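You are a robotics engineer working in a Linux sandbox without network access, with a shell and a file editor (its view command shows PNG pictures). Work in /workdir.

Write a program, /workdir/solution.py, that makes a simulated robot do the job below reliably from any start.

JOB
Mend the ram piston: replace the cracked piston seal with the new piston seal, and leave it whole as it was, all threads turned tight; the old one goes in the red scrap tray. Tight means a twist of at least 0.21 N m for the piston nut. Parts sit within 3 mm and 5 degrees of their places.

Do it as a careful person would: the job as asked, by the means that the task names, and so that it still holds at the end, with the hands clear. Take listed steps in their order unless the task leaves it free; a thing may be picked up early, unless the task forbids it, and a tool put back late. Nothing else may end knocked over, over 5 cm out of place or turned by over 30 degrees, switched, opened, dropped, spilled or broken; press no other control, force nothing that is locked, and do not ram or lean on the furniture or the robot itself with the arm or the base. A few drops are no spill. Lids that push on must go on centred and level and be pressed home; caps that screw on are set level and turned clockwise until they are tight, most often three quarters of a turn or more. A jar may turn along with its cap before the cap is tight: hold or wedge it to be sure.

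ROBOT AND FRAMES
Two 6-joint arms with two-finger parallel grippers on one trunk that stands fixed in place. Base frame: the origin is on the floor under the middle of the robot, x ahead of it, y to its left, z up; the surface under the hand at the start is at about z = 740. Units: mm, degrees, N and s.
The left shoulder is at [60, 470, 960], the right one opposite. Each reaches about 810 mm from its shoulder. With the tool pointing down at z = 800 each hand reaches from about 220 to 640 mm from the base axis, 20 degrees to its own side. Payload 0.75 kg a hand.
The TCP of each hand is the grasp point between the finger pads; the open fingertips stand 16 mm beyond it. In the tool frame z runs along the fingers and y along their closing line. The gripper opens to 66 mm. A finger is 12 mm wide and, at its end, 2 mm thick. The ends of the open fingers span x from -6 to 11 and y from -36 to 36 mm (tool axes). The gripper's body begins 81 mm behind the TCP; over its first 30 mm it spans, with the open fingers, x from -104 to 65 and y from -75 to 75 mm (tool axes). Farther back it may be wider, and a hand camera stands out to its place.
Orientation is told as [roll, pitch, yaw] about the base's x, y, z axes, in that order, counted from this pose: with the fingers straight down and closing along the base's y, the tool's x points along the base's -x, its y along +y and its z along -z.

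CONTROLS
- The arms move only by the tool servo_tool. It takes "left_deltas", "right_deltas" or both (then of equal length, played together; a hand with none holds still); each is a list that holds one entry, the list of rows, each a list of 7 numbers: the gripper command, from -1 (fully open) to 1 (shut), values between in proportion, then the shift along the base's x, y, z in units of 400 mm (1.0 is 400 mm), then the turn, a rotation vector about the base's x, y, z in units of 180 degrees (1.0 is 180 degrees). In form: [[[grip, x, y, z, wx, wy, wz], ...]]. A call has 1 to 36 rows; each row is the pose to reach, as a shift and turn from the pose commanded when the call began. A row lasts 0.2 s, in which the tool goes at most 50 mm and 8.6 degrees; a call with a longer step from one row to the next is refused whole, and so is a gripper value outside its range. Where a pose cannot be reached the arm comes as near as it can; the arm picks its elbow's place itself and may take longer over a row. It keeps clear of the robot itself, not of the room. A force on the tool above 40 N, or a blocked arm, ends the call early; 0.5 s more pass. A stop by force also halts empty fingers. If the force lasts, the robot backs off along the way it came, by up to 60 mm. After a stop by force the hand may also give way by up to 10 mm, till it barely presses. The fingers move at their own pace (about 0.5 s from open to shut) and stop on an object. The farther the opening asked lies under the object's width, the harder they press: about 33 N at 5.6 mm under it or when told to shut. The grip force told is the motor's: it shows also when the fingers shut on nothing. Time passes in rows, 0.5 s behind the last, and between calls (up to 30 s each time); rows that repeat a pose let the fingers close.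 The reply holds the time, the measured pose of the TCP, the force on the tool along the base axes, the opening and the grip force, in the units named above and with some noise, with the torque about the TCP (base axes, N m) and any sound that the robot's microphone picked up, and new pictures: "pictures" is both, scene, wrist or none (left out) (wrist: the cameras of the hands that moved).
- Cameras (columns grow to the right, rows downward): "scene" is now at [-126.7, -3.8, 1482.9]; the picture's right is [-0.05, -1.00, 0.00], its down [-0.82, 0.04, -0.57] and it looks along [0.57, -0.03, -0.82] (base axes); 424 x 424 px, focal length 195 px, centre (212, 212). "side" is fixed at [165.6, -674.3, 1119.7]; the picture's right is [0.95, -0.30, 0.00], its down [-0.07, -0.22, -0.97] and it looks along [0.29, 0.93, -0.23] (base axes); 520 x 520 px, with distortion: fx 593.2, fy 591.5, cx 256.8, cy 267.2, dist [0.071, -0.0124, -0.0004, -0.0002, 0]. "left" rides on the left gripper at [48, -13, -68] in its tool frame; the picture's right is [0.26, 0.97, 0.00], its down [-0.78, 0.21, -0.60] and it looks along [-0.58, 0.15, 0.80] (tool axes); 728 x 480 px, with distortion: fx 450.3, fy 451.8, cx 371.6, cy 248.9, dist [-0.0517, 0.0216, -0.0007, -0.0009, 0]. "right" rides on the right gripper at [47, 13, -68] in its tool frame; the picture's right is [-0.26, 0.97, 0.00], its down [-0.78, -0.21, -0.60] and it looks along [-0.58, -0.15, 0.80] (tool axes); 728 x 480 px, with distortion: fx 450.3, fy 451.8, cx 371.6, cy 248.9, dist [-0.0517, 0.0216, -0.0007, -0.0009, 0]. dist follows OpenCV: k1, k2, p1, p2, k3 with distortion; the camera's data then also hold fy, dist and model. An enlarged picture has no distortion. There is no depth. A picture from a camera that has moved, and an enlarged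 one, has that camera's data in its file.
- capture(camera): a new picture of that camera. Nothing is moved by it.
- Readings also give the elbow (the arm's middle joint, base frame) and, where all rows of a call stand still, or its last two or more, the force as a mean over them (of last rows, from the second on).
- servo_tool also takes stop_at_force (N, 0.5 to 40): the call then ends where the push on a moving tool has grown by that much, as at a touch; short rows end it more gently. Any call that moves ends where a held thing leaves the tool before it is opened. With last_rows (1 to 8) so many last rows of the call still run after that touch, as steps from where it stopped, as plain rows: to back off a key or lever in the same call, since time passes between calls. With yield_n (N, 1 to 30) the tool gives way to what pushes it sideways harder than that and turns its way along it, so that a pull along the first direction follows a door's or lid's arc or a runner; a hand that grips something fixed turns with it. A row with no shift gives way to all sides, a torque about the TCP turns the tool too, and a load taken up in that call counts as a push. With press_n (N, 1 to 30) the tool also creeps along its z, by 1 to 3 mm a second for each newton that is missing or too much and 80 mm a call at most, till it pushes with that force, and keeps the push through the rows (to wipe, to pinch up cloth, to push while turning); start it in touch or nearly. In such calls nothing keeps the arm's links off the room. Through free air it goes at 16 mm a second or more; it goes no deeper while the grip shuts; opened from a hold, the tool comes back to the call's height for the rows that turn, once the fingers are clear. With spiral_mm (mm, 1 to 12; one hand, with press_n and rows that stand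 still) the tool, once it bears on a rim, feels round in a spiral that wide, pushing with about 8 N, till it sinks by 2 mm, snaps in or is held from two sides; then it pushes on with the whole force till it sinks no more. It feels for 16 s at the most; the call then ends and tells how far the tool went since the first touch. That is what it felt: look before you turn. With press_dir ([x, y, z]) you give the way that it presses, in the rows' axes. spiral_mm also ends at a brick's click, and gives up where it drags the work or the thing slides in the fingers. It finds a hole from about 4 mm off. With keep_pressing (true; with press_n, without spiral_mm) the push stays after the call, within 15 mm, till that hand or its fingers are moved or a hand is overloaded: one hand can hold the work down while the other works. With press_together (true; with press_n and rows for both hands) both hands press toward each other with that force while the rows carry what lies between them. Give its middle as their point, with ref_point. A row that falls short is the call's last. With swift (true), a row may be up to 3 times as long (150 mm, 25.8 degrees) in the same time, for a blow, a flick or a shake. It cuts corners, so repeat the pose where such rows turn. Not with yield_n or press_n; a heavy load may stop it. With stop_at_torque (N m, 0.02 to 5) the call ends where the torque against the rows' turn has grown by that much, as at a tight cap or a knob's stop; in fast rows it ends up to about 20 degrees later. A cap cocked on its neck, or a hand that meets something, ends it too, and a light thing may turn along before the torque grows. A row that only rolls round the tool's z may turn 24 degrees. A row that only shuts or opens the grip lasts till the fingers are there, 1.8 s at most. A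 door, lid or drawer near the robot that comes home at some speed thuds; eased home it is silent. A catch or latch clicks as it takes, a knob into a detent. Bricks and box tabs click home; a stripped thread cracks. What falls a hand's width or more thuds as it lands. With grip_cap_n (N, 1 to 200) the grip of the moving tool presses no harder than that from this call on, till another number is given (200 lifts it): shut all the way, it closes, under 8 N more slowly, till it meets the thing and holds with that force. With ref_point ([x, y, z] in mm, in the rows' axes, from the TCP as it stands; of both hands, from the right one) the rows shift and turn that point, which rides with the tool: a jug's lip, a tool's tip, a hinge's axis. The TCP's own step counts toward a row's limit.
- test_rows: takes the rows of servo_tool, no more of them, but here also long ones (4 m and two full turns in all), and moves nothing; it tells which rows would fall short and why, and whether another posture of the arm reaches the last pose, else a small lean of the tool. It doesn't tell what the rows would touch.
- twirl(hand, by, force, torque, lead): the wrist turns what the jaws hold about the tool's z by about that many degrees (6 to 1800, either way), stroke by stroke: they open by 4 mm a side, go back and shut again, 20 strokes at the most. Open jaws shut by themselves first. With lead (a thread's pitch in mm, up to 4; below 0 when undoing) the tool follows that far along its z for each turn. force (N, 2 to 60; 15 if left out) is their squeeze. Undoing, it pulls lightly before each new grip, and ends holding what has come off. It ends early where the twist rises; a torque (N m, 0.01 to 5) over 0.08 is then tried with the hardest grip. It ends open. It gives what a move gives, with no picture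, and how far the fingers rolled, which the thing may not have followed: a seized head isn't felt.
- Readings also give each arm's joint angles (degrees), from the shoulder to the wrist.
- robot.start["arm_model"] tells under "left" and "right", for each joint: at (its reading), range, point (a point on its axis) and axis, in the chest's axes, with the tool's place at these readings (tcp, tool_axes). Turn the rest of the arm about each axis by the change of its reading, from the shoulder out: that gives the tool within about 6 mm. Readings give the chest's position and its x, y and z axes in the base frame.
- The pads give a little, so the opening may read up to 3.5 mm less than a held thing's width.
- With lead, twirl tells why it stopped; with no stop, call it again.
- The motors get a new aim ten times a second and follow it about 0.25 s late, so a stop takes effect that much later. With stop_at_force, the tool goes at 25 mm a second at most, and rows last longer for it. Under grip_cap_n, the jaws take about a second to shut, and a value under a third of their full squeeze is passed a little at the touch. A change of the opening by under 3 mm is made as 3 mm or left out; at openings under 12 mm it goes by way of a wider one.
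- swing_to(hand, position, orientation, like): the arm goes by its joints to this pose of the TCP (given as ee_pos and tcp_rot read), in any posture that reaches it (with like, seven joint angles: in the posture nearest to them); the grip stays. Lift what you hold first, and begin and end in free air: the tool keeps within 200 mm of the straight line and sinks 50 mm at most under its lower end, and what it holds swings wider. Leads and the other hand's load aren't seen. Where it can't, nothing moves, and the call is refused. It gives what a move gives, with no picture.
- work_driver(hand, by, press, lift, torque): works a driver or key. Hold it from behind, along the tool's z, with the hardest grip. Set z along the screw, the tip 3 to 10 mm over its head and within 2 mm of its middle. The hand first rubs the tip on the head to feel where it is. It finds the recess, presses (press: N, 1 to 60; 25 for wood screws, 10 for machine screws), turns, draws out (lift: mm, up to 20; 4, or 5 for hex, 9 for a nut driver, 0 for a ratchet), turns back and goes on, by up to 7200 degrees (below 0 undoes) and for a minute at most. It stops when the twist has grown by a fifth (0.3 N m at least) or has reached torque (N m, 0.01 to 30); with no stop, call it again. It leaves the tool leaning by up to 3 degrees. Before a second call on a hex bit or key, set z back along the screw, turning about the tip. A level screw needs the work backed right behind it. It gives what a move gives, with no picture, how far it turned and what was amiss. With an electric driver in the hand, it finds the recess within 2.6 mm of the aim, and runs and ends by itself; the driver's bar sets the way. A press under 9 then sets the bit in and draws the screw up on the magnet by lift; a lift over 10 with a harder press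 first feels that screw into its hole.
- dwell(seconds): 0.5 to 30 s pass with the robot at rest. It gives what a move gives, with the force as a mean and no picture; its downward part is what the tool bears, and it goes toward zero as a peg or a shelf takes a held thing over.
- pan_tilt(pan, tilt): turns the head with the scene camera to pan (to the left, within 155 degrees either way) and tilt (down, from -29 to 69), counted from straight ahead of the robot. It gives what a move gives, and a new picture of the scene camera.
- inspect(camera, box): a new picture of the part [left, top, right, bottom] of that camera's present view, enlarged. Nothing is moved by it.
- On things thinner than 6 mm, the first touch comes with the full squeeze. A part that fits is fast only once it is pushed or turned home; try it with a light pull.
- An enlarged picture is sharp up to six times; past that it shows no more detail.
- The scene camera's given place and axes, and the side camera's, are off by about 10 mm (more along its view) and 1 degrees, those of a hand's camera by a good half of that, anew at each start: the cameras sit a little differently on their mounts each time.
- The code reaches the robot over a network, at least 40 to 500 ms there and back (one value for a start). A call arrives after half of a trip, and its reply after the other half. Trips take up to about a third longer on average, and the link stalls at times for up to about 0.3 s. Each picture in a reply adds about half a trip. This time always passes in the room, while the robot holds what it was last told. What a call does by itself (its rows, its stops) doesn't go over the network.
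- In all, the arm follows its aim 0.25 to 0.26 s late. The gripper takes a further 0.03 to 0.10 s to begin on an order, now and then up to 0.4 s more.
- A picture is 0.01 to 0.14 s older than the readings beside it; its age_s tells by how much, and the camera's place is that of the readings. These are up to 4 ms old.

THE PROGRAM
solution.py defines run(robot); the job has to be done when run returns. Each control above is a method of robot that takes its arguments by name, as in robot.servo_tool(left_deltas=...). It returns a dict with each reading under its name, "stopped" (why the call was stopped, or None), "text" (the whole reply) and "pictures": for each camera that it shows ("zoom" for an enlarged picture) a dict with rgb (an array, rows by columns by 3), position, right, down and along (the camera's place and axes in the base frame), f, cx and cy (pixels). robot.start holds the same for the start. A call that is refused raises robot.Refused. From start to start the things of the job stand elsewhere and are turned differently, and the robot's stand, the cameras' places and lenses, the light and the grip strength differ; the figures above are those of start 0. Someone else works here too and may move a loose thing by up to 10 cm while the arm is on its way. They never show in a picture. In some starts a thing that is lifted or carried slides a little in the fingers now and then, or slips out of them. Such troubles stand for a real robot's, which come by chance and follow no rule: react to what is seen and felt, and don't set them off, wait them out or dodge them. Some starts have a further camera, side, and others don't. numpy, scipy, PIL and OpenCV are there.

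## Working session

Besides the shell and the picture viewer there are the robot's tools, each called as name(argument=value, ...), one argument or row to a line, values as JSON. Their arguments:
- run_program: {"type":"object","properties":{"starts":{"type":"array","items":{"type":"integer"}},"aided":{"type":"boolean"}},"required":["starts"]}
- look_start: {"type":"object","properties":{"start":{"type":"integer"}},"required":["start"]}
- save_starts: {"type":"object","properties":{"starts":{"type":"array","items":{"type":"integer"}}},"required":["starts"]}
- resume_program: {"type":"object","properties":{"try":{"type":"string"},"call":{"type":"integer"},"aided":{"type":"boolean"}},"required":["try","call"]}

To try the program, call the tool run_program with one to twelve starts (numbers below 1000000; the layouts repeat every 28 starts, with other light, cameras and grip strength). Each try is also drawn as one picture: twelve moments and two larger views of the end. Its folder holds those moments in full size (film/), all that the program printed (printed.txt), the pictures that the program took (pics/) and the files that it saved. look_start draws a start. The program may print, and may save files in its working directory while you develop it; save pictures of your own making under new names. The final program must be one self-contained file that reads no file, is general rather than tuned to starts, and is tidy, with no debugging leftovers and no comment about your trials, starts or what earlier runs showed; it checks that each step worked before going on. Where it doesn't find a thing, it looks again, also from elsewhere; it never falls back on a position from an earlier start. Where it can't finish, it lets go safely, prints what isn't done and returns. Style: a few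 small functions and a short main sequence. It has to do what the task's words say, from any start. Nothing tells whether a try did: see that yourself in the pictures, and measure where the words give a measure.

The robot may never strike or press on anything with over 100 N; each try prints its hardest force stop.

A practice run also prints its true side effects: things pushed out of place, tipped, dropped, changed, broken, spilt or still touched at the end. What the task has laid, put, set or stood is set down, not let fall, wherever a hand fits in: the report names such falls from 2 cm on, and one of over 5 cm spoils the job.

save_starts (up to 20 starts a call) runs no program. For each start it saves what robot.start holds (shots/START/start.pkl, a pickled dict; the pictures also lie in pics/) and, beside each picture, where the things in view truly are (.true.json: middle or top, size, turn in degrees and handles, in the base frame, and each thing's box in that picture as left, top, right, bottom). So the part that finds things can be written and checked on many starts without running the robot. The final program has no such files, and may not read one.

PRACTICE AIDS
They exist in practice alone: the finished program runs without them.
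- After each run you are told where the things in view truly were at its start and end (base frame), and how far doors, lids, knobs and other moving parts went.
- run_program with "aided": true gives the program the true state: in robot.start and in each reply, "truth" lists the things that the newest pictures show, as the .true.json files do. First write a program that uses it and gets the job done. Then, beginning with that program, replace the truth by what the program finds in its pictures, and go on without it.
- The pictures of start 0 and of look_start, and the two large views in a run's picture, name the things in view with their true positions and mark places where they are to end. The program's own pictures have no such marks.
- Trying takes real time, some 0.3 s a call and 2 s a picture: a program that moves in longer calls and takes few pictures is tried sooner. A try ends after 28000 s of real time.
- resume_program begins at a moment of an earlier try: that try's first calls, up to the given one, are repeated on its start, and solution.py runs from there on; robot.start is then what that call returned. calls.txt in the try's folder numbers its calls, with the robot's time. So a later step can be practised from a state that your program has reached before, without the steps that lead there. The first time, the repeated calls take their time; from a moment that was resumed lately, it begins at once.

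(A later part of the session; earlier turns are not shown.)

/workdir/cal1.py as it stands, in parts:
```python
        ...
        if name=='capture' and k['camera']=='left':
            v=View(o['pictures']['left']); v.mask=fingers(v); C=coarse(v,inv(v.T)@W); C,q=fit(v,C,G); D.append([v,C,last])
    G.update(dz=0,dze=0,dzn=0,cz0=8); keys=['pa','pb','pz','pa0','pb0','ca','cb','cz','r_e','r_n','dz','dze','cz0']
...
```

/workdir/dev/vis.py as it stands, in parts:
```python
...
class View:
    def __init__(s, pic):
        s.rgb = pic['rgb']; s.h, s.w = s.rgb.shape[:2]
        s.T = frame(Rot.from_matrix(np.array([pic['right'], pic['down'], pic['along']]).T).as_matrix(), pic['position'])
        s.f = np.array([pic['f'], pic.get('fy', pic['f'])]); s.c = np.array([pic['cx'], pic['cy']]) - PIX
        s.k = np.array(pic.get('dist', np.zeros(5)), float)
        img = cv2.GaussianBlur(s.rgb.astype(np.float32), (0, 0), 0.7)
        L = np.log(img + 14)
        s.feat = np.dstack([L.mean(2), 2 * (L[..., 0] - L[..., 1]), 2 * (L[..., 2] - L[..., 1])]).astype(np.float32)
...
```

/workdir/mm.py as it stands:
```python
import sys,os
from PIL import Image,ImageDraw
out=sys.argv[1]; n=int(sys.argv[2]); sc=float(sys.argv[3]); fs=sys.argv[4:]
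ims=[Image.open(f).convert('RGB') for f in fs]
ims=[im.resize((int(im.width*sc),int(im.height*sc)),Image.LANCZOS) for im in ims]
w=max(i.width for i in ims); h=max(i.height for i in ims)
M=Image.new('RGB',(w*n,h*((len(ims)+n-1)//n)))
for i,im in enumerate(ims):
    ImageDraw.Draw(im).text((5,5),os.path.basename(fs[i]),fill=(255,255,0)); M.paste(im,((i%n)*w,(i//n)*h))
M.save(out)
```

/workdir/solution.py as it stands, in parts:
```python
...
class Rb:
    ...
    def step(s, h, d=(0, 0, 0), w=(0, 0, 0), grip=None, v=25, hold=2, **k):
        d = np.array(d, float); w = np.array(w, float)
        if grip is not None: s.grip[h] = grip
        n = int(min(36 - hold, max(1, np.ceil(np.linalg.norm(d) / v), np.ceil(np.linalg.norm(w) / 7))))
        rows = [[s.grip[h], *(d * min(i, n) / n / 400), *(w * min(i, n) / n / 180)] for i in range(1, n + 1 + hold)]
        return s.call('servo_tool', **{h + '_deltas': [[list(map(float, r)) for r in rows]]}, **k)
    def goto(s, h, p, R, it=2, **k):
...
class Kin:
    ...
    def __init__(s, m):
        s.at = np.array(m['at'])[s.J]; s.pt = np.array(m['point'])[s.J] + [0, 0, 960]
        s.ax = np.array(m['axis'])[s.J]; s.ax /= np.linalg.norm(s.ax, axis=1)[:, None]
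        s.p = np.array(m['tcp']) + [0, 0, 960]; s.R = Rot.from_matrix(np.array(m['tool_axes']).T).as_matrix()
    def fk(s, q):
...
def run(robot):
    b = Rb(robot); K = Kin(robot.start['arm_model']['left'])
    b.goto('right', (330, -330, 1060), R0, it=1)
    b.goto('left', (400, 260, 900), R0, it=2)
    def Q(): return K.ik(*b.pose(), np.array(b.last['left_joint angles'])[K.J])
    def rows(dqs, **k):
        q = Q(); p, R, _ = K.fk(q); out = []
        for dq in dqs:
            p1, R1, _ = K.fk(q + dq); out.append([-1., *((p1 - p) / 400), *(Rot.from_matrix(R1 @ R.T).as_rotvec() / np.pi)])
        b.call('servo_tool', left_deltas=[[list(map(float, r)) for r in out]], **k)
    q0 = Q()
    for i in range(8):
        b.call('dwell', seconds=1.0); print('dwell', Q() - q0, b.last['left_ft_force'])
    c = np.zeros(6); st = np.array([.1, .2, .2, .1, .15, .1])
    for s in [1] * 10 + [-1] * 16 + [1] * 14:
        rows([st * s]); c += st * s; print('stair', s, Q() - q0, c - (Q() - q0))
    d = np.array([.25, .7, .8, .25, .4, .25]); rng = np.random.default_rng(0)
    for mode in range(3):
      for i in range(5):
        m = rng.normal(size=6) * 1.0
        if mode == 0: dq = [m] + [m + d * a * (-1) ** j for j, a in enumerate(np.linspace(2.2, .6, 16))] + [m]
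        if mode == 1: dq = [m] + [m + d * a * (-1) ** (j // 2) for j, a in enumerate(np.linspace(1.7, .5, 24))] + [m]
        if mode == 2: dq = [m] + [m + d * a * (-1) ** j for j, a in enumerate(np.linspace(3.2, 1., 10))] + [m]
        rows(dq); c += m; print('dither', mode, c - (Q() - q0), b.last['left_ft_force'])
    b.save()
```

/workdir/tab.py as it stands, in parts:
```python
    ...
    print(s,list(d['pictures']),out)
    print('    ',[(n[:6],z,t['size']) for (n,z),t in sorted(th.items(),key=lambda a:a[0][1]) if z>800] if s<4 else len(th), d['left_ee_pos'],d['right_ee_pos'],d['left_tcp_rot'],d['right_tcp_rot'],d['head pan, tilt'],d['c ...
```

```bash
cd /workdir; cat > dev/lib1.py <<'E'
import cv2
import numpy as np
from numpy.linalg import inv, norm
from scipy.optimize import least_squares
from scipy.spatial.transform import Rotation

# ---------------------------------------------------------------- geometry

DOWN = np.diag([-1.0, 1.0, -1.0])


def turn(vector):
    return Rotation.from_rotvec(vector, degrees=True).as_matrix()


def turn_of(R):
    return Rotation.from_matrix(R).as_rotvec(degrees=True)


def frame(R=np.eye(3), p=(0, 0, 0)):
    T = np.eye(4)
    T[:3, :3], T[:3, 3] = R, p
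    return T


def shift(x=0.0, y=0.0, z=0.0):
    return frame(p=(x, y, z))


def spin(angle):
    return frame(turn([0, 0, angle]))


def twist(x):
    return frame(turn(x[3:]), x[:3])


def untwist(T):
    return np.r_[T[:3, 3], turn_of(T[:3, :3])]


def put(T, points):
    return np.asarray(points, float) @ T[:3, :3].T + T[:3, 3]


def unit(v):
    return v / (norm(v, axis=-1, keepdims=True) + 1e-9)


def heading(v):
    return np.degrees(np.arctan2(v[1], v[0]))


def tilt_of(T):
    return np.degrees(np.arccos(min(1.0, abs(T[2, 2]))))


def levelling(axis):
    """The smallest rotation that makes this axis point straight up."""
    across = np.cross(axis, [0, 0, 1])
    return turn(unit(across) * np.degrees(np.arctan2(norm(across), axis[2])))


def polygon(radius, sides=48):
    a = np.arange(sides) * 2 * np.pi / sides
    return radius * np.c_[np.cos(a), np.sin(a)]


def rectangle(a, b):
    return np.array([[a, b], [-a, b], [-a, -b], [a, -b]], float)


def rim(outline, z):
    """Points along an outline at height z, each followed by its tangent."""
    sides = np.roll(outline, -1, 0) - outline
    u = {4: np.linspace(0.05, 0.95, 24), 6: np.linspace(0.12, 0.88, 7)}.get(len(outline), np.zeros(1))
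    xy = (outline[:, None] + u[:, None] * sides[:, None]).reshape(-1, 2)
    along = np.repeat(unit(sides if len(u) > 1 else outline[:, ::-1] * [-1, 1]), len(u), 0)
    return np.c_[xy, np.full(len(xy), z), along, np.zeros(len(xy))]


def hidden(points, eye, solids):
    """Which points lie behind one of the upright prisms (outline, foot, top), seen from eye."""
    result = np.zeros(len(points), bool)
    for outline, foot, top in solids:
        n = unit((np.roll(outline, -1, 0) - outline)[:, ::-1] * [1, -1])
        normals = np.r_[np.c_[n, np.zeros(len(n))], [[0, 0, 1], [0, 0, -1]]]
        room = np.r_[(n * outline).sum(1), top, -foot] - 0.15 - points @ normals.T
        rate = (eye - points) @ normals.T + 1e-9
        enter = np.where(rate < 0, room / rate, 0).max(1).clip(0)
        result |= enter < np.where(rate > 0, room / rate, 1).min(1).clip(None, 1)
    return result


# ---------------------------------------------------------------- pictures

class View:
    """A picture, with the pose of its camera and the region that the fingers cover."""

    def __init__(self, picture, pose=None):
        self.rgb = picture['rgb']
        self.size = np.array(self.rgb.shape[1::-1])
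        axes = np.array([picture['right'], picture['down'], picture['along']]).T
        self.pose = frame(turn(turn_of(axes)), picture['position']) if pose is None else pose
        self.focal = np.array([picture['f'], picture.get('fy', picture['f'])])
        self.centre = np.array([picture['cx'], picture['cy']]) - 0.5
        self.dist = np.array(picture.get('dist', np.zeros(5)), float)
        r, g, b = np.log(cv2.GaussianBlur(self.rgb.astype(np.float32), (0, 0), 0.7) + 14).transpose(2, 0, 1)
        self.tones = np.dstack([(r + g + b) / 3, 2 * (r - g), 2 * (b - g)])
        self.free = np.ones(self.rgb.shape[:2], np.float32)

    def project(self, points):
        """Pixels of points given in the camera's axes."""
        x, y = np.moveaxis(points[..., :2] / np.maximum(points[..., 2:], 1), -1, 0)
        k1, k2, p1, p2, k3 = self.dist
        r = np.minimum(x * x + y * y, 2)
        gain = 1 + r * (k1 + r * (k2 + r * k3))
        return np.stack([x * gain + 2 * p1 * x * y + p2 * (r + 2 * x * x),
                         y * gain + 2 * p2 * x * y + p1 * (r + 2 * y * y)], -1) * self.focal + self.centre

    def pixels(self, points):
        return self.project(put(inv(self.pose), points))

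    def sample(self, image, pixels):
        """Values of an image at an array (m, n, 2) of pixels; zero outside it."""
        return cv2.remap(image, pixels.astype(np.float32), None, cv2.INTER_LINEAR)

    def sees(self, pixels):
        inside = ((pixels > 3) & (pixels < self.size - 4)).all(-1)
        return inside & (self.sample(self.free, pixels[None])[0] > 0.5)

    def find_edges(self, points, tangents, reach):
        """For model edge points in camera axes: the nearby picture edges, their normals and weights."""
        at = self.project(points)
        along = unit(self.project(points + 0.2 * tangents) - at)
        normal = along[:, ::-1] * [-1, 1]
        s = np.arange(-reach - 1.5, reach + 1.6, 0.5)
        line = (at[:, None] + s[:, None] * normal[:, None]).clip(0, self.size - 1.01)
        tones = sum(self.sample(self.tones, (line + k * along[:, None]).clip(0, self.size - 1.01))
                    for k in (-1.5, 0, 1.5)) / 3
        step, s = norm(tones[:, 4:] - tones[:, :-4], axis=2), s[3:-3]
        before, mid, after = step[:, :-2], step[:, 1:-1], step[:, 2:]
        score = ((mid >= before) & (mid > after)) * mid / (mid + 0.25) * np.exp(-(s / reach) ** 2)
        best = np.arange(len(at)), score.argmax(1)
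        fine = 0.25 * (before - after)[best] / np.minimum((before + after - 2 * mid)[best], -1e-6)
        weight = (score[best] > 0) * np.clip((mid[best] - 0.04) / 0.15, 0, 1)
        return at + (s[best[1]] + fine.clip(-0.5, 0.5))[:, None] * normal, normal, weight


def fit(sights, pose, spread, reaches=(8, 6, 4, 3, 2, 2), prior=None):
    """Refines the pose of a thing on the edges in its pictures.

    sights holds pairs of a view and a function that gives the thing's edges as seen from an eye point.
    spread is how far the pose may be off the prior, along and about the thing's axes.
    Returns the pose and the share of edge points that were found in place.
    """
    prior = pose if prior is None else prior
    for reach in reaches:
        found = []
        for view, edges in sights:
            to_camera = inv(view.pose) @ pose
            E = edges(inv(to_camera)[:3, 3])
            E = E[view.sees(view.project(put(to_camera, E[:, :3])))]
            if len(E) < 12:
                return pose, 0.0
            found.append((view, to_camera, E[:, :3],
                          *view.find_edges(put(to_camera, E[:, :3]), E[:, 3:] @ to_camera[:3, :3].T, reach)))
        weight, x = np.concatenate([f[5] for f in found]), np.zeros(6)

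        def misses(x):
            return np.concatenate([((v.project(put(C @ twist(x), P)) - at) * n).sum(1) for v, C, P, at, n, _ in found])

        slope = np.array([(misses(d) - misses(x)) * 100 for d in np.eye(6) / 100]).T
        start, off = misses(x), untwist(inv(prior) @ pose)
        for _ in range(12):
            w = weight / (1 + ((start + slope @ x) * 4 / reach) ** 2) / max(reach, 3)
            stiff = np.diag(1 / np.square(spread))
            x = -np.linalg.solve(slope.T * w @ slope + stiff, slope.T * w @ start + stiff @ off)
        pose = pose @ twist(x)
    return pose, float(np.mean((np.abs(start + slope @ x) < 1) & (weight > 0.2)))


def finger_edges(width):
    """The outline of both fingers in the tool frame: points, tangents and outward directions."""
    up, across = np.linspace(2, 50, 24)[:, None], np.linspace(0.15, 0.85, 8)[:, None]
    near, far = np.array([0.211, 0.41, -1]), np.array([-0.358, 0.099, -1])
    rows = [([8.76, 2.44, 16] + 0.7 * up * near, near, [1, 1, 0]),
            ([-0.91, 0, 16] + up * far, far, [-1, -1, 0]),
            ([-0.91, 0, 16] + across * [9.67, 0, 0], [1, 0, 0], [0, -1, 1])]
    one = np.vstack([np.c_[p + [0, width / 2, 0], np.tile(np.r_[t, o], (len(p), 1))] for p, t, o in rows])
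    return np.r_[one, one * np.tile([1, -1, 1], 3)]


def mask_fingers(view, mount, width):
    """Takes the fingers out of a hand camera's view."""
    for side in (1, -1):
        corners = [[x + sx * up, side * (width / 2 + y + sy * up), 16 - up] for up in (0, 20, 40, 55)
                   for x, y, sx, sy in ((8.8, 0, 0.21, 0.1), (8.8, 2.5, 0.21, 0.41), (-0.9, 0, -0.36, 0.1))]
        hull = cv2.convexHull(view.project(put(inv(mount), corners)).clip(-3000, 3000).astype(np.int32))
        cv2.fillConvexPoly(view.free, hull, 0)
    view.free = cv2.erode(view.free, np.ones((7, 7)))


# ---------------------------------------------------------------- the arm

class Unfinished(Exception):
    """A step of the job could not be done."""


class Hand:
    """One arm. Poses are those of the TCP, with the tilt error of the readings taken out."""

    JOINTS = [0, 1, 3, 4, 5, 6]
    DEAD_BAND = np.array([0.2, 0.62, 0.28, 0.05, 0.16, 0.05])

    def __init__(self, robot, side):
        self.robot, self.side, self.reading = robot, side, robot.start
        model, chest = robot.start['arm_model'][side], np.array(robot.start['chest position'])
        self.zero = np.array(model['at'])[self.JOINTS]
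        self.points = np.array(model['point'])[self.JOINTS] + chest
        self.axes = unit(np.array(model['axis'])[self.JOINTS])
        self.tool = frame(turn(turn_of(np.array(model['tool_axes']).T)), model['tcp'] + chest)
        self.shoulder = self.points[1]
        self.error, self.grip = np.eye(3), -1.0
        self.mount = inv(self.read_pose()) @ View(robot.start['pictures'][side]).pose

    def value(self, name):
        return self.reading[f'{self.side}_{name}']

    def read_pose(self):
        R = Rotation.from_euler('xyz', self.value('tcp_rot'), degrees=True).as_matrix()
        return frame(R @ DOWN, self.value('ee_pos'))

    def error_at(self, position):
        """The rotation from the read to the true orientation; it turns along with the arm's plane."""
        plane = turn([0, 0, heading(position - self.shoulder)])
        return plane @ self.error @ plane.T

    def pose(self):
        T = self.read_pose()
        return frame(self.error_at(T[:3, 3]) @ T[:3, :3], T[:3, 3])

    def forward(self, q):
        """The pose that these joint angles read as, and its Jacobian."""
        T, axes = np.eye(4), []
        for axis, point, angle in zip(self.axes, self.points, q - self.zero):
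            axes.append((T[:3, :3] @ axis, put(T, point)))
            T = T @ shift(*point) @ frame(turn(axis * angle)) @ shift(*-point)
        T = T @ self.tool
        return T, np.array([np.r_[np.radians(np.cross(a, T[:3, 3] - p)), a] for a, p in axes]).T

    def joints(self, target, q=None):
        q = np.array(self.value('joint angles'))[self.JOINTS] if q is None else q
        for _ in range(20):
            T, jacobian = self.forward(q)
            miss = np.r_[target[:3, 3] - T[:3, 3], turn_of(target[:3, :3] @ T[:3, :3].T)]
            if np.abs(miss).max() < 0.005:
                break
            step = np.linalg.lstsq(jacobian, miss, rcond=1e-4)[0]
            q = q + step / max(1, np.abs(step).max() / 10)
        return q

    def call(self, control, **arguments):
        self.reading = getattr(self.robot, control)(**arguments)
        return self.reading

    def play(self, steps, **options):
        """Plays rows of shift (mm) and turn (degrees) with the present grip."""
        rows = [[float(self.grip), *map(float, np.divide(s, [400] * 3 + [180] * 3))] for s in steps]
        return self.call('servo_tool', **{f'{self.side}_deltas': [rows]}, **options)

    def move(self, target, pace=30, **options):
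        """A straight move. Each joint is led by its dead band on the way and is relaxed at the end."""
        start = self.read_pose()
        way = target[:3, 3] - start[:3, 3]
        about = turn_of(self.error_at(target[:3, 3]).T @ target[:3, :3] @ start[:3, :3].T)
        n = int(np.clip(np.ceil(max(norm(way) / pace, norm(about) / 6)), 1, 32))
        path = [self.joints(start)]
        for u in np.arange(1, n + 1) / n:
            path.append(self.joints(frame(turn(about * u) @ start[:3, :3], start[:3, 3] + way * u), path[-1]))
        path = np.array(path)
        led = path[1:] + self.DEAD_BAND * np.clip(np.diff(path, axis=0) * n ** 0.5 / 0.06, -1, 1)
        poses = [self.forward(q)[0] for q in [*led, led[-1], led[-1], path[-1]]]
        return self.play([np.r_[T[:3, 3] - start[:3, 3], turn_of(T[:3, :3] @ start[:3, :3].T)] for T in poses], **options)

    def miss(self, target):
        T = self.pose()
        return np.r_[target[:3, 3] - T[:3, 3], turn_of(target[:3, :3] @ T[:3, :3].T)]

    def settle(self, target, tolerance=0.7, pace=30, tries=8):
        """Moves until the readings are within the tolerance (mm) of the target."""
        for _ in range(tries):
            miss = self.miss(target)
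            if max(norm(miss[:2]), abs(miss[2]) * 0.8, norm(miss[3:])) < tolerance:
                return True
            self.move(target, pace)
        return False

    def jaws(self, width, rows=3, **options):
        self.grip = float(np.clip(1 - width / 33, -1, 1))
        return self.play([np.zeros(6)] * rows, **options)

    def look(self):
        picture = self.play([np.zeros(6)], pictures='wrist')['pictures'][self.side]
        view = View(picture, self.pose() @ self.mount)
        mask_fingers(view, self.mount, self.value('width'))
        return view

    def find_mount(self):
        """Finds the camera's true place on the gripper from the fingers in its pictures."""
        sights = []
        for width in (46, 66):
            self.jaws(width, rows=4)
            edges = finger_edges(self.value('width'))
            sights.append((View(self.look_raw(), np.eye(4)), lambda eye, E=edges: E[:, :6]))
        view, tool = sights[-1][0], inv(self.mount)
        grid = np.mgrid[-14:15, -14:15, -18:19:2].reshape(3, -1).T
        shade = cv2.GaussianBlur(view.tones[..., 0].clip(3.9, 4.7), (0, 0), 1)
        outer, inner = (view.sample(shade, view.project(put(tool, edges[:, :3] + k * edges[:, 6:]) + grid[:, None]))
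                        for k in (0.8, -0.8))
        best = grid[((outer - inner) * (outer * inner > 0)).sum(1).argmax()]
        tool, quality = fit(sights, shift(*best) @ tool, [6, 6, 6, 0.5, 0.5, 0.5], (12, 8, 6, 4, 3, 2, 2), tool)
        self.mount = inv(tool)
        return quality

    def look_raw(self):
        return self.play([np.zeros(6)], pictures='wrist')['pictures'][self.side]
E
cat > dev/dbg.py <<'E'

import pickle as _pk
np.set_printoptions(precision=2, suppress=True, linewidth=170)
class Logged:
    def __init__(s, robot): s._r = robot; s.start = robot.start; s.Refused = robot.Refused; s.n = 0; s._f = open('log.pkl', 'wb'); _pk.dump(robot.start, s._f)
    def __getattr__(s, name):
        def f(**k):
            o = getattr(s._r, name)(**k); s.n += 1; _pk.dump((name, k, o), s._f); s._f.flush(); return o
        return f
def show(h, tag=''):
    o = h.reading; T = h.pose()
    print('#%d' % h.robot.n, tag, T[:3, 3], turn_of(T[:3, :3] @ DOWN), 'F', h.value('ft_force'), 'Tz', h.value('torque')[2], 'w', h.value('width'), h.value('finger_force'), o['stopped'] or '')
def extra(o):
    print('   ', [l for l in o['text'].split('\n') if not l.startswith(('left_', 'right_', 'chest', 'head', 'time_s', 'left joints', 'right joints'))])
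def truth(o, *names):
    print('    truth', [(t['name'], t['centre'], t['yaw'], t['tilt']) for t in o.get('truth', []) if any(n in t['name'] for n in names)])
def overlay(view, pose, edges, name):
    C = inv(view.pose) @ pose; E = edges(inv(C)[:3, 3]); uv = view.project(put(C, E[:, :3])); im = view.rgb.copy()
    for p in uv[view.sees(uv)]: cv2.circle(im, tuple((p * 16).astype(int)), 12, (255, 0, 255), -1, cv2.LINE_AA, 4)
    cv2.imwrite(name + '.png', im[..., ::-1])
def keep(name, *things):
    _pk.dump([{k: v for k, v in t.__dict__.items() if k != 'robot'} if isinstance(t, Hand) else t for t in things], open(name + '.pkl', 'wb'))
def thaw(robot, path):
    out = []
    for t in _pk.load(open(path, 'rb')):
        if isinstance(t, dict) and 'mount' in t:
            h = Hand.__new__(Hand); h.__dict__.update(t); h.robot = robot; h.reading = robot.start if 'left_ee_pos' in robot.start else h.reading; t = h
        out.append(t)
    return out
E
cat > dev/e4.py <<'E'

def ram_edges(top):
    S = [(rectangle(50.5, 60.5), 0, 7), (rectangle(26.5, 37.5), 7, 43), (polygon(15), 43, 85), (polygon(24), 84.5, 96.5), (polygon(25), 96.5, 106.5), (polygon(24.5), 106.5, 113.5), (polygon(25.3), 113.5, 125.5), (polygon(24.5), 125.5, 132.5), (polygon(25), 132.5, 142.5), (polygon(23.8), 142.5, 154.5), (polygon(17.8), 154.5, 162.5), (polygon(17.1, 6), 162.5, 176.5)]
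    E = np.vstack([rim(rectangle(51.8, 62), 7.5), rim(rectangle(52, 62), 0), rim(rectangle(27.1, 38.1), 43.3), rim(rectangle(27.1, 38.1), 10.5)] + [rim(polygon(25), z) for z in (96.5, 106.5, 132.5, 142.5)] + [rim(polygon(23.8), 154.5), rim(polygon(17.1, 6), 176.5)])
    return lambda eye: E[~hidden(E[:, :3], eye, S)]

def coarse(view, W):
    hsv = cv2.cvtColor(view.rgb, cv2.COLOR_RGB2HSV); H, S_, V = [hsv[..., i].astype(int) for i in range(3)]
    maps = {'o': (H > 5) & (H < 18) & (S_ > 130), 'b': (H > 100) & (H < 118) & (S_ > 110), 'y': (H > 18) & (H < 35) & (S_ > 90), 'g': (H > 55) & (H < 85) & (S_ > 25)}
    pts = {'o': np.r_[rim(polygon(25), 102)[18:31], rim(polygon(25), 138)[18:31]], 'b': rim(rectangle(25, 35), 44), 'y': rim(polygon(14), 176), 'g': rim(rectangle(56, 66), 0)}
    d = np.mgrid[-40:41, -40:41, 0:1].reshape(3, -1).T
    sc = sum(view.sample(maps[k].astype(np.float32), view.pixels(put(W, P[:, :3]) + d[:, None])).mean(1) for k, P in pts.items())
    return shift(*d[sc.argmax()]) @ W

def run(robot):
    robot = Logged(robot); L = Hand(robot, 'left'); R = Hand(robot, 'right')
    R.move(frame(DOWN, (330, -330, 1060)))
    W = shift(460, 180, 740); L.reading = R.reading
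    L.move(frame(DOWN, (380, 180, 1000))); m0 = L.mount
    print('mount q', L.find_mount(), untwist(inv(m0) @ L.mount))
    for p in ((380, 180, 1000), (410, 180, 980), (430, 180, 965)):
        L.settle(frame(DOWN, p), 2); v = L.look()
        if p[0] == 380: W = coarse(v, W)
        W, q = fit([(v, ram_edges(0))], W, [20, 20, 20, 5, 5, 5], (14, 10, 8, 6, 4, 3, 2, 2)); overlay(v, W, ram_edges(0), 'ov%d' % p[0])
        top = put(W, [0, 0, 176.5]); print('ram', untwist(W), top, q)
        fix = levelling(W[:3, 2]); t = L.pose()[:3, 3]; plane = turn([0, 0, heading(t - L.shoulder)])
        L.error = plane.T @ fix @ plane @ L.error; W = shift(*t) @ frame(fix) @ shift(*-t) @ W
        print('   fixed', untwist(W), turn_of(L.error))
    for z in (205, 182):
        for i in range(6):
            tg = W @ frame(DOWN, (0, 0, z)); L.move(tg, 10); print('   miss', L.miss(tg))
        v = L.look(); W, q = fit([(v, ram_edges(0))], W, [3, 3, 3, .2, .2, .5]); print('ram', untwist(W), put(W, [0, 0, 176.5]), q); overlay(v, W, ram_edges(0), 'ovz%d' % z)
    L.settle(W @ frame(DOWN, (0, 0, 182))); show(L, 'at nut')
    robot.inspect(camera='side', box=[225, 200, 315, 290])
    keep('s', L, W); print(robot.n)
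    L.jaws(0, pictures='wrist'); show(L, 'shut')
    robot.inspect(camera='side', box=[225, 200, 315, 290])
    for i in range(4):
        o = L.call('twirl', hand='left', by=-360, force=30, lead=-2); show(L, 'twirl'); extra(o)
        L.look(); truth(L.reading, 'nut', 'washer')
        robot.inspect(camera='side', box=[225, 200, 315, 290])
E
cat dev/lib1.py dev/dbg.py dev/e4.py > solution.py
```

```text
(no output)
```

run_program(
  starts=[0],
  aided=true,
)

```text
start 0: the program ran to its end; ended at 174 s after 48 calls; force stops 0; side effects: none; picture: runs/007_start0/film.png
truly, at the start (base frame, mm): piston body middle [460.0, 180.0, 854.0], turned -90.0 degrees; guide ring middle [460.0, 180.0, 842.0], turned -90.0 degrees; back-up ring middle [460.0, 180.0, 850.0], turned -90.0 degrees; new piston seal middle [544.0, 334.0, 746.0], turned -79.0 degrees; back-up ring middle [460.0, 180.0, 869.0], turned -90.0 degrees; guide ring middle [460.0, 180.0, 878.0], turned -90.0 degrees; piston end plate middle [460.0, 180.0, 888.0], turned -90.0 degrees; thrust washer middle [460.0, 180.0, 898.0], turned -90.0 degrees; piston nut middle [460.0, 180.0, 909.0], turned -90.0 degrees; cracked piston seal middle [460.0, 180.0, 860.0], turned -90.0 degrees; scrap top [460.0, -105.0, 744.0], turned -90.0 degrees; red scrap tray middle [460.0, -105.0, 757.0], turned -90.0 degrees
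truly, at the end (base frame, mm): piston body middle [460.0, 180.0, 854.0], turned -90.0 degrees; guide ring middle [460.0, 180.0, 842.0], turned -90.0 degrees; back-up ring middle [460.0, 180.0, 850.0], turned -90.0 degrees; new piston seal middle [544.0, 334.0, 746.0], turned -79.0 degrees; back-up ring middle [460.0, 180.0, 869.0], turned -90.0 degrees; guide ring middle [460.0, 180.0, 878.0], turned -90.0 degrees; piston end plate middle [460.0, 180.0, 889.0], turned -90.0 degrees; thrust washer middle [460.0, 180.0, 899.0], turned -71.0 degrees; piston nut middle [460.0, 180.0, 910.0], turned 51.0 degrees; cracked piston seal middle [460.0, 180.0, 860.0], turned -90.0 degrees; scrap top [460.0, -105.0, 744.0], turned -90.0 degrees; leaflet middle [723.0, 238.0, 873.0], turned -89.0 degrees; red scrap tray middle [460.0, -105.0, 757.0], turned -90.0 degrees
 185.35 740.12   0.     0.    -0.78] [ 1.36 -2.38  0.  ]
ram [459.64 184.82 740.89  -0.17   0.04  -0.91] [459.76 185.34 917.39] 0.8138297872340425
   fixed [459.81 185.52 740.94  -0.     0.    -0.91] [ 1.51 -2.31 -0.  ]
ram [459.6  185.77 740.78  -0.     0.15  -0.84] [460.05 185.77 917.27] 0.7754491017964071
   fixed [460.17 185.77 740.85  -0.     0.    -0.84] [ 1.6  -2.42 -0.  ]
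   miss [ 1.57 -0.13  0.95 -0.05 -0.3   0.16]
   miss [-1.23  1.47 -0.65  0.15  0.1   0.16]
   miss [-2.33  1.37 -0.05  0.25  0.4   0.16]
   miss [ 0.37 -0.53  1.15 -0.16 -0.19  0.16]
   miss [ 0.07 -0.13 -1.05  0.06  0.1  -0.04]
   miss [ 0.97 -0.83 -1.15 -0.25 -0.19 -0.04]
ram [460.14 185.61 741.71   0.1   -0.06  -0.87] [459.97 185.3  918.2 ] 0.7644444444444445
   miss [ 0.16 -1.11 -0.8   0.06 -0.05 -0.17]
   miss [-0.34 -0.71  1.9  -0.04 -0.05 -0.17]
   miss [ 1.26  1.49 -0.2  -0.14 -0.05  0.23]
   miss [0.06 0.79 1.8  0.06 0.15 0.03]
   miss [-0.54 -0.81 -1.   -0.05 -0.15 -0.07]
   miss [-1.34 -0.21 -0.9   0.16  0.25 -0.07]
ram [460.19 185.89 741.35   0.1   -0.04  -0.85] [460.05 185.6  917.85] 0.7432432432432432
#33 at nut [460.7 185.6 922.7] [ 0.03 -0.3  -0.61] F [1.1, -0.6, -0.8] Tz -0.03 w 66.0 0.0 
34
#35 shut [460.5 185.7 922.7] [-0.07 -0.3  -0.61] F [2.2, -1.6, -0.2] Tz -0.01 w 29.0 32.6 
#37 twirl [465.7 177.  917.8] [ -0.71   0.14 118.  ] F [0.6, 0.1, -0.7] Tz 0.02 w 65.5 0.3 
    ['fingers rolled: -240.0', 'strokes: 6']
    truth [('thrust washer', [460.0, 181.0, 899.0], -30.0, 0), ('piston nut', [460.0, 180.0, 910.0], 110.0, 0)]
#40 twirl [461.6 159.6 915.9] [-2.98  1.37 91.16] F [-1.3, 1.2, 0.6] Tz -0.03 w 0.0 25.4 the grip shut on nothing
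    ['fingers rolled: 0.0', 'strokes: 0', 'stopped: the grip shut on nothing']
    truth [('thrust washer', [460.0, 180.0, 899.0], -71.0, 0), ('piston nut', [460.0, 180.0, 910.0], 51.0, 0)]
#43 twirl [461.5 159.6 915.7] [-2.98  1.37 91.16] F [-1.4, 1.2, 0.6] Tz -0.05 w 0.0 25.7 the jaws are shut, and hold nothing
    ['fingers rolled: 0.0', 'strokes: 0', 'stopped: the jaws are shut, and hold nothing']
    truth [('thrust washer', [460.0, 180.0, 899.0], -71.0, 0), ('piston nut', [460.0, 180.0, 910.0], 51.0, 0)]
#46 twirl [461.4 159.6 915.6] [-2.9   1.3  91.17] F [-1.5, 1.3, 0.2] Tz -0.03 w 0.0 25.4 the jaws are shut, and hold nothing
    ['fingers rolled: 0.0', 'strokes: 0', 'stopped: the jaws are shut, and hold nothing']
    truth [('thrust washer', [460.0, 180.0, 899.0], -71.0, 0), ('piston nut', [460.0, 180.0, 910.0], 51.0, 0)]
```

```bash
cd /workdir; head -32 runs/007_start0/printed.txt; ls runs/007_start0/pics | grep png | tr '\n' ' '
```

```text
mount q 0.9769585253456221 [-6.66 -0.29 -0.85  0.43  0.34  0.21]
ram [447.65 188.07 736.74   0.58   2.68  -0.78] [455.89 186.23 913.04] 0.8129675810473815
   fixed [459.84 185.35 740.12   0.     0.    -0.78] [ 1.36 -2.38  0.  ]
ram [459.64 184.82 740.89  -0.17   0.04  -0.91] [459.76 185.34 917.39] 0.8138297872340425
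   fixed [459.81 185.52 740.94  -0.     0.    -0.91] [ 1.51 -2.31 -0.  ]
ram [459.6  185.77 740.78  -0.     0.15  -0.84] [460.05 185.77 917.27] 0.7754491017964071
   fixed [460.17 185.77 740.85  -0.     0.    -0.84] [ 1.6  -2.42 -0.  ]
   miss [ 1.57 -0.13  0.95 -0.05 -0.3   0.16]
   miss [-1.23  1.47 -0.65  0.15  0.1   0.16]
   miss [-2.33  1.37 -0.05  0.25  0.4   0.16]
   miss [ 0.37 -0.53  1.15 -0.16 -0.19  0.16]
   miss [ 0.07 -0.13 -1.05  0.06  0.1  -0.04]
   miss [ 0.97 -0.83 -1.15 -0.25 -0.19 -0.04]
ram [460.14 185.61 741.71   0.1   -0.06  -0.87] [459.97 185.3  918.2 ] 0.7644444444444445
   miss [ 0.16 -1.11 -0.8   0.06 -0.05 -0.17]
   miss [-0.34 -0.71  1.9  -0.04 -0.05 -0.17]
   miss [ 1.26  1.49 -0.2  -0.14 -0.05  0.23]
   miss [0.06 0.79 1.8  0.06 0.15 0.03]
   miss [-0.54 -0.81 -1.   -0.05 -0.15 -0.07]
   miss [-1.34 -0.21 -0.9   0.16  0.25 -0.07]
ram [460.19 185.89 741.35   0.1   -0.04  -0.85] [460.05 185.6  917.85] 0.7432432432432432
#33 at nut [460.7 185.6 922.7] [ 0.03 -0.3  -0.61] F [1.1, -0.6, -0.8] Tz -0.03 w 66.0 0.0 
34
#35 shut [460.5 185.7 922.7] [-0.07 -0.3  -0.61] F [2.2, -1.6, -0.2] Tz -0.01 w 29.0 32.6 
#37 twirl [465.7 177.  917.8] [ -0.71   0.14 118.  ] F [0.6, 0.1, -0.7] Tz 0.02 w 65.5 0.3 
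    ['fingers rolled: -240.0', 'strokes: 6']
    truth [('thrust washer', [460.0, 181.0, 899.0], -30.0, 0), ('piston nut', [460.0, 180.0, 910.0], 110.0, 0)]
#40 twirl [461.6 159.6 915.9] [-2.98  1.37 91.16] F [-1.3, 1.2, 0.6] Tz -0.03 w 0.0 25.4 the grip shut on nothing
    ['fingers rolled: 0.0', 'strokes: 0', 'stopped: the grip shut on nothing']
    truth [('thrust washer', [460.0, 180.0, 899.0], -71.0, 0), ('piston nut', [460.0, 180.0, 910.0], 51.0, 0)]
#43 twirl [461.5 159.6 915.7] [-2.98  1.37 91.16] F [-1.4, 1.2, 0.6] Tz -0.05 w 0.0 25.7 the jaws are shut, and hold nothing
    ['fingers rolled: 0.0', 'strokes: 0', 'stopped: the jaws are shut, and hold nothing']
000_left.png 000_right.png 000_scene.png 000_side.png 005_left.png 007_left.png 010_left.png 012_left.png 015_left.png 024_left.png 032_left.png 042_zoom.png 043_left.png 045_zoom.png 048_left.png 049_zoom.png 052_left.png 053_zoom.png 055_left.png 056_zoom.png 058_left.png 059_zoom.png 
```

```bash
cd /workdir; P=runs/007_start0/pics; python3 mm.py pics/a.png 3 0.7 runs/007_start0/ovz182.png $P/043_left.png $P/048_left.png $P/045_zoom.png $P/049_zoom.png $P/053_zoom.png; tail -n 16 runs/007_start0/calls.txt
```

```text
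33 51.9 s servo_tool
34 52.1 s inspect
35 53.7 s servo_tool
36 54.0 s inspect
37 127.2 s twirl
38 128.5 s servo_tool
39 128.8 s inspect
40 165.7 s twirl
41 166.6 s servo_tool
42 166.9 s inspect
43 169.2 s twirl
44 170.0 s servo_tool
45 170.3 s inspect
46 172.6 s twirl
47 173.5 s servo_tool
48 173.8 s inspect
```

View /workdir/pics/a.png

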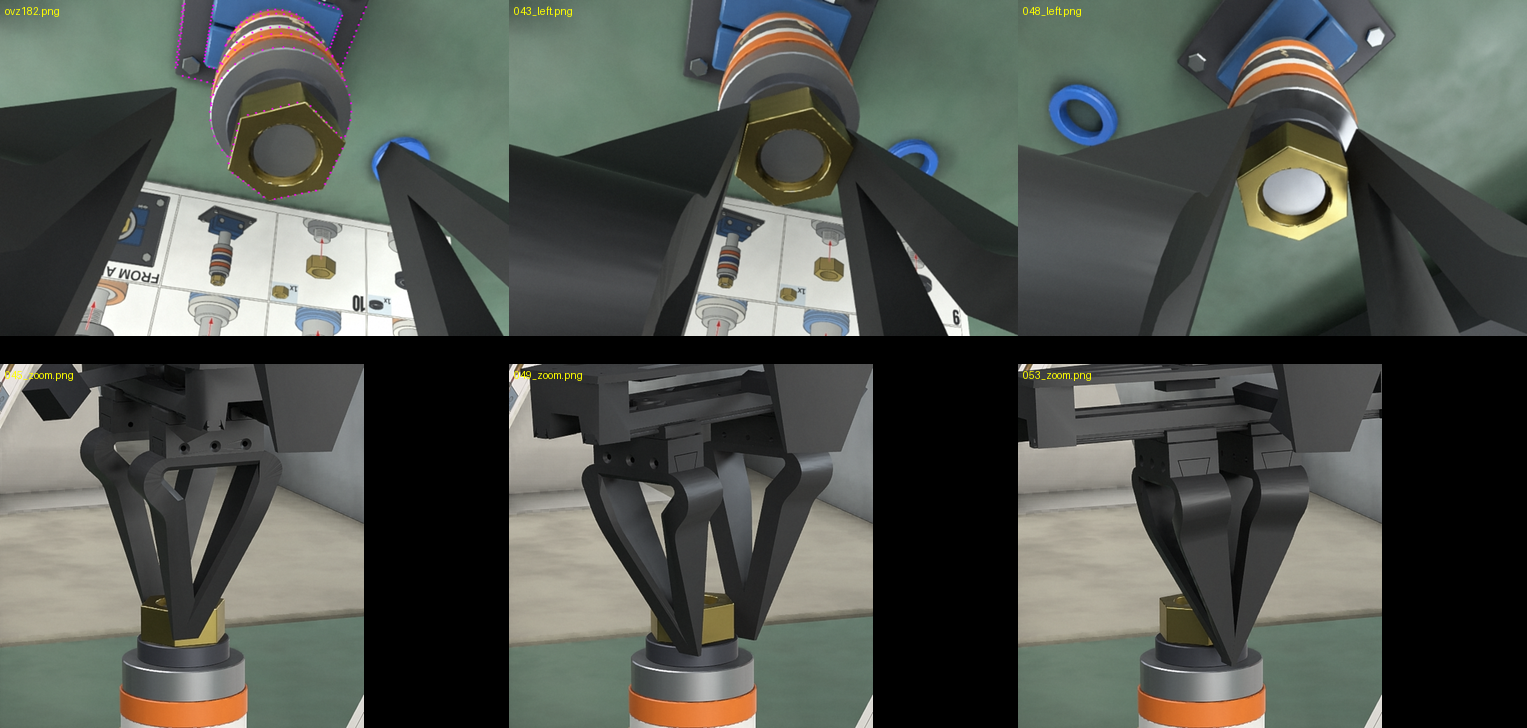

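```bash
cd /workdir; cat > util.py <<'E'
import pickle
def load(run):
    f=open(run+'/log.pkl','rb'); out=[]
    try:
        while 1: out.append(pickle.load(f))
    except EOFError: pass
    return out[0] if len(out)==1 else out
E
cat > an2.py <<'E'
exec(open('dev/lib1.py').read()); from util import load; import sys
np.set_printoptions(precision=2, suppress=True, linewidth=170)
L=load(sys.argv[1])
class Rb: start=L[0]
h=Hand(Rb,'left'); p=h.read_pose()[:3,3]; R=DOWN; qp=h.joints(h.read_pose()); qcp=qp
for name,k,o in L[1:]:
    if name=='twirl': break
    if name!='servo_tool' or 'left_deltas' not in k: continue
    r=np.array(k['left_deltas'][0][-1]); p=p+r[1:4]*400; R=turn(r[4:]*180)@R; h.reading=o
    T=h.read_pose(); pl=turn([0,0,heading(T[:3,3]-h.shoulder)]); q=h.joints(T); qc=h.joints(frame(R,p))
    print(T[:3,3],'B',pl.T@turn_of(R@T[:3,:3].T),'dcmd',(qc-qcp)[:5],'dq',(q-qp)[:5],'e',(qc-q)[:5]); qp=q; qcp=qc
E
python3 an2.py runs/007_start0 | tail -n 24; python3 an2.py runs/005_start0 | cut -c1-50 | awk 'NR%2==0'
```

```text
[429.1 180.4 964.4] B [-0.01 -1.73 -0.33] dcmd [-1.43  3.61 -2.86  0.01 -0.79] dq [-1.39  3.42 -2.47 -0.03 -1.05] e [-0.01 -0.62 -0.21  0.03 -0.89]
[429.2 180.4 964.5] B [-0.01 -1.73 -0.33] dcmd [0. 0. 0. 0. 0.] dq [-0.01  0.01 -0.04 -0.    0.03] e [-0.   -0.63 -0.17  0.03 -0.92]
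[458.6 185.9 944.9] B [-0.   -2.   -0.15] dcmd [-2.76  5.34 -5.13  0.19 -0.01] dq [-2.69  5.32 -4.95  0.19  0.09] e [-0.07 -0.62 -0.35  0.02 -1.03]
[461.4 184.3 946.5] B [ 0.07 -1.83 -0.  ] dcmd [-0.04  0.06 -0.29 -0.13 -0.05] dq [-0.01  0.31 -0.85 -0.06  0.09] e [-0.1  -0.87  0.22 -0.04 -1.17]
[462.5 184.4 945.9] B [ 0.05 -1.35  0.14] dcmd [-0.03 -0.26  0.56 -0.07 -0.13] dq [-0.05 -0.03  0.16 -0.08 -0.43] e [-0.08 -1.1   0.62 -0.03 -0.87]
[459.8 186.3 944.7] B [ 0.04 -1.6   0.31] dcmd [ 0.02 -0.23  0.4   0.02  0.3 ] dq [-0.   -0.13  0.47 -0.    0.38] e [-0.07 -1.2   0.55 -0.01 -0.95]
[460.1 185.9 946.9] B [ 0.03 -1.48  0.27] dcmd [ 0.02 -0.09 -0.07  0.02 -0.09] dq [ 0.01 -0.25 -0.01  0.01 -0.1 ] e [-0.06 -1.05  0.49 -0.   -0.93]
[459.2 186.6 947. ] B [-0.06 -1.78  0.25] dcmd [ 0.    0.15 -0.05  0.01  0.01] dq [ 0.03  0.07 -0.12 -0.08  0.47] e [-0.08 -0.96  0.57  0.09 -1.39]
[459.5 186.4 947.1] B [-0.04 -1.64  0.24] dcmd [-0.  0. -0. -0.  0.] dq [-0.01 -0.03  0.03  0.03 -0.14] e [-0.07 -0.93  0.54  0.06 -1.25]
[459.8 186.4 924.5] B [ 0.04 -1.65  0.07] dcmd [ 0.1   0.98  2.89 -0.03 -4.02] dq [-0.03  0.82  2.99  0.04 -3.95] e [ 0.06 -0.78  0.44 -0.01 -1.32]
[460.3 186.  921.8] B [ 0.04 -1.72 -0.09] dcmd [ 0.13  0.19 -0.17 -0.08 -0.03] dq [ 0.04  0.3   0.02 -0.08 -0.26] e [ 0.15 -0.89  0.25 -0.01 -1.09]
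[458.7 183.8 923.9] B [-0.05 -1.85  0.15] dcmd [ 0.09 -0.1  -0.2   0.    0.24] dq [ 0.35 -0.06 -0.31 -0.09  0.43] e [-0.12 -0.93  0.36  0.08 -1.28]
[459.9 184.5 921.9] B [-0.08 -1.69  0.18] dcmd [-0.26 -0.05  0.12  0.09 -0.19] dq [-0.17  0.    0.38  0.06 -0.66] e [-0.21 -0.98  0.11  0.11 -0.81]
[460.5 186.1 924.7] B [-0.03 -1.84  0.12] dcmd [-0.09 -0.05 -0.27  0.03  0.47] dq [-0.23  0.01 -0.55  0.08  0.85] e [-0.08 -1.04  0.39  0.06 -1.19]
[461.3 185.5 924.6] B [-0.05 -1.55  0.04] dcmd [ 0.13 -0.06  0.3  -0.05 -0.39] dq [ 0.03 -0.11  0.2  -0.05 -0.53] e [ 0.03 -0.99  0.49  0.07 -1.05]
[461.2 185.5 924.5] B [-0.05 -1.55  0.04] dcmd [0. 0. 0. 0. 0.] dq [ 0.01 -0.01  0.04  0.   -0.03] e [ 0.02 -0.98  0.45  0.07 -1.02]
[459.5 186.3 921.9] B [-0.11 -1.89  0.01] dcmd [0.06 0.06 0.12 0.02 0.11] dq [ 0.06  0.2   0.18 -0.05  0.25] e [ 0.03 -1.12  0.39  0.14 -1.16]
[460.2 185.1 922.4] B [-0.02 -1.75 -0.04] dcmd [ 0.   -0.13 -0.06  0.07 -0.14] dq [ 0.   -0.11  0.07  0.17 -0.44] e [ 0.03 -1.14  0.25  0.05 -0.86]
[459.6 186.3 923.2] B [-0.15 -2.01 -0.08] dcmd [ 0.   -0.03 -0.14 -0.1   0.3 ] dq [ 0.01  0.   -0.15 -0.22  0.54] e [ 0.02 -1.17  0.27  0.18 -1.1 ]
[460.9 185.1 923.4] B [-0.2  -1.85 -0.13] dcmd [-0.01 -0.03  0.02  0.13 -0.25] dq [-0.    0.05 -0.14  0.08 -0.33] e [ 0.01 -1.25  0.43  0.22 -1.02]
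[459.9 185.3 925.4] B [-0.17 -1.63 -0.08] dcmd [-0.01 -0.09  0.16  0.05  0.09] dq [ 0.02 -0.33  0.17  0.08  0.11] e [-0.02 -1.01  0.42  0.19 -1.03]
[458.5 185.9 925.3] B [-0.02 -1.94  0.27] dcmd [-0.02  0.24  0.   -0.04 -0.02] dq [-0.    0.09 -0.11  0.1   0.56] e [-0.04 -0.86  0.53  0.06 -1.61]
[460.7 185.6 922.7] B [-0.12 -1.7   0.01] dcmd [-0.01  0.15  0.12 -0.14 -0.59] dq [-0.03  0.11  0.3  -0.22 -0.98] e [-0.02 -0.82  0.35  0.14 -1.22]
[460.5 185.7 922.7] B [-0.03 -1.64  0.01] dcmd [ 0.  0. -0.  0.  0.] dq [-0.03 -0.09  0.15  0.08 -0.12] e [ 0.01 -0.73  0.2   0.06 -1.11]
[ 329.8  180.8 1038. ] B [-0.03 -1.06 -0.09] dcmd 
[330.  179.8 958. ] B [-0.05 -0.78 -0.39] dcmd [ 0
[379.5 179.  988.4] B [-0.23 -1.83  0.31] dcmd [-0
[422.3 180.7 991.1] B [-0.16 -1.41 -0.29] dcmd [ 0
[459.2 178.9 990.2] B [-0.19 -1.62  0.31] dcmd [-0
[463.6 181.7 989. ] B [-0.11 -1.4  -0.  ] dcmd [ 0
[400.4 224.3 990.1] B [-0.11 -2.   -0.3 ] dcmd [-0
[348.4 259.8 992.1] B [-0.2  -1.1   0.29] dcmd [-0
[350.4 261.2 900.2] B [-0.09 -0.3  -0.  ] dcmd [-0
[350.  262.3 827.9] B [ 0.1 -0.9 -0.1] dcmd [ 0.22
[429.  319.4 828.2] B [ 0.   -1.31 -0.11] dcmd [-0
[442.5 321.5 899.9] B [-0.07 -2.39  0.08] dcmd [ 0
[452.  299.8 991.8] B [-0.13 -2.14 -0.01] dcmd [ 0
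[460.6 178.1 992.9] B [ 0.03 -0.99 -0.01] dcmd [-0
[460.4 176.8 982.3] B [-0.06 -2.19  0.29] dcmd [-0
[421.  100.7 989.6] B [-0.03 -1.8  -0.01] dcmd [ 0
[463.3 181.5 985.3] B [ 0.23 -1.77 -0.43] dcmd [ 0
[470.9 177.5 984.2] B [-8.96 10.47  0.57] dcmd [-0
[462.5 180.2 963.9] B [-8.99  8.7   0.12] dcmd [ 0
```

```bash
cd /workdir; python3 - <<'E'
s=open('dev/lib1.py').read()
s=s.replace("DEAD_BAND = np.array([0.2, 0.62, 0.28, 0.05, 0.16, 0.05])","DEAD_BAND = np.array([0.16, 0.58, 0.18, 0.0, 0.02, 0.03])")
s=s.replace("        self.error, self.grip = np.eye(3), -1.0\n","        self.error, self.grip = np.eye(3), -1.0\n        self.command = self.joints(frame(DOWN, self.value('ee_pos')))\n")
a=s.index("    def play("); b=s.index("    def miss(")
s=s[:a]+'''    def play(self, steps, **options):
        """Plays rows that are given as changes of the commanded joint angles."""
        start, rows = self.forward(self.command)[0], []
        for step in steps:
            T = self.forward(self.command + step)[0]
            rows.append([self.grip, *(T[:3, 3] - start[:3, 3]) / 400, *turn_of(T[:3, :3] @ start[:3, :3].T) / 180])
        self.command = self.command + steps[-1]
        return self.call('servo_tool', **{f'{self.side}_deltas': [np.array(rows).tolist()]}, **options)

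    def move(self, target, pace=30, **options):
        """A straight move. Each joint is led by its dead band on the way and is relaxed at the end."""
        start = self.read_pose()
        way = target[:3, 3] - start[:3, 3]
        about = turn_of(self.error_at(target[:3, 3]).T @ target[:3, :3] @ start[:3, :3].T)
        n = int(np.clip(np.ceil(max(norm(way) / pace, norm(about) / 6)), 1, 32))
        path = [self.joints(start)]
        for u in np.arange(1, n + 1) / n:
            path.append(self.joints(frame(turn(about * u) @ start[:3, :3], start[:3, 3] + way * u), path[-1]))
        path = np.array(path) - path[0]
        path[:, 3:5] *= np.where(np.abs(path[:, 3:5]).max(0) < 0.4, 0.6, 1)
        led = path[1:] + self.DEAD_BAND * np.clip(np.diff(path, axis=0) * n ** 0.5 / 0.06, -1, 1)
        return self.play([*led, led[-1], led[-1], path[-1]], **options)

    def roll(self, angle, **options):
        """Turns the last joint alone, counter-clockwise as seen from above."""
        sign = np.sign(self.forward(self.command)[1][5, 5])
        calls = int(np.ceil(abs(angle) / 170))
        n = int(np.ceil(abs(angle) / calls / 15))
        for _ in range(calls):
            self.play(np.outer(np.arange(1, n + 1) / n, [0, 0, 0, 0, 0, sign * angle / calls]), **options)

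'''+s[b:]
open('dev/lib1.py','w').write(s)
s=open('dev/e4.py').read()
s=s[:s.index("    for z in (205, 182):")]+'''    for z in (205,):
        for i in range(8):
            tg = W @ frame(DOWN, (0, 0, z)); L.move(tg, 10); print('   miss', L.miss(tg))
        v = L.look(); W, q = fit([(v, ram_edges(0))], W, [3, 3, 3, .2, .2, .5]); print('ram', untwist(W), put(W, [0, 0, 176.5]), q)
    L.roll(-180); show(L, 'rolled')
    tg = W @ spin(-180) @ frame(DOWN, (0, 0, 182)); L.jaws(50)
    for i in range(8):
        L.settle(tg); show(L, 'at nut')
        keep('s%d' % i, L, W)
        L.jaws(0); show(L, 'shut')
        L.roll(150); show(L, 'half'); print(L.command - L.joints(L.read_pose())); L.roll(150); show(L, 'rolled'); extra(L.reading)
        T = L.pose(); L.move(shift(z=10) @ T, 4, pictures='wrist'); show(L, 'pull'); truth(L.reading, 'nut')
        if L.pose()[2, 3] > T[2, 3] + 5: break
        L.play([L.joints(L.read_pose()) - L.joints(shift(z=10) @ L.read_pose())] * 2)
        L.jaws(50); show(L, 'open'); L.roll(-300); show(L, 'back'); tg = shift(z=1) @ tg
    L.move(shift(z=25) @ L.pose(), 5, pictures='wrist'); show(L, 'up'); truth(L.reading, 'nut'); keep('end', L, W)
    robot.inspect(camera='side', box=[225, 200, 315, 290])
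'''
open('dev/e4.py','w').write(s)
E
cat dev/lib1.py dev/dbg.py dev/e4.py > solution.py
```

```text
(no output)
```

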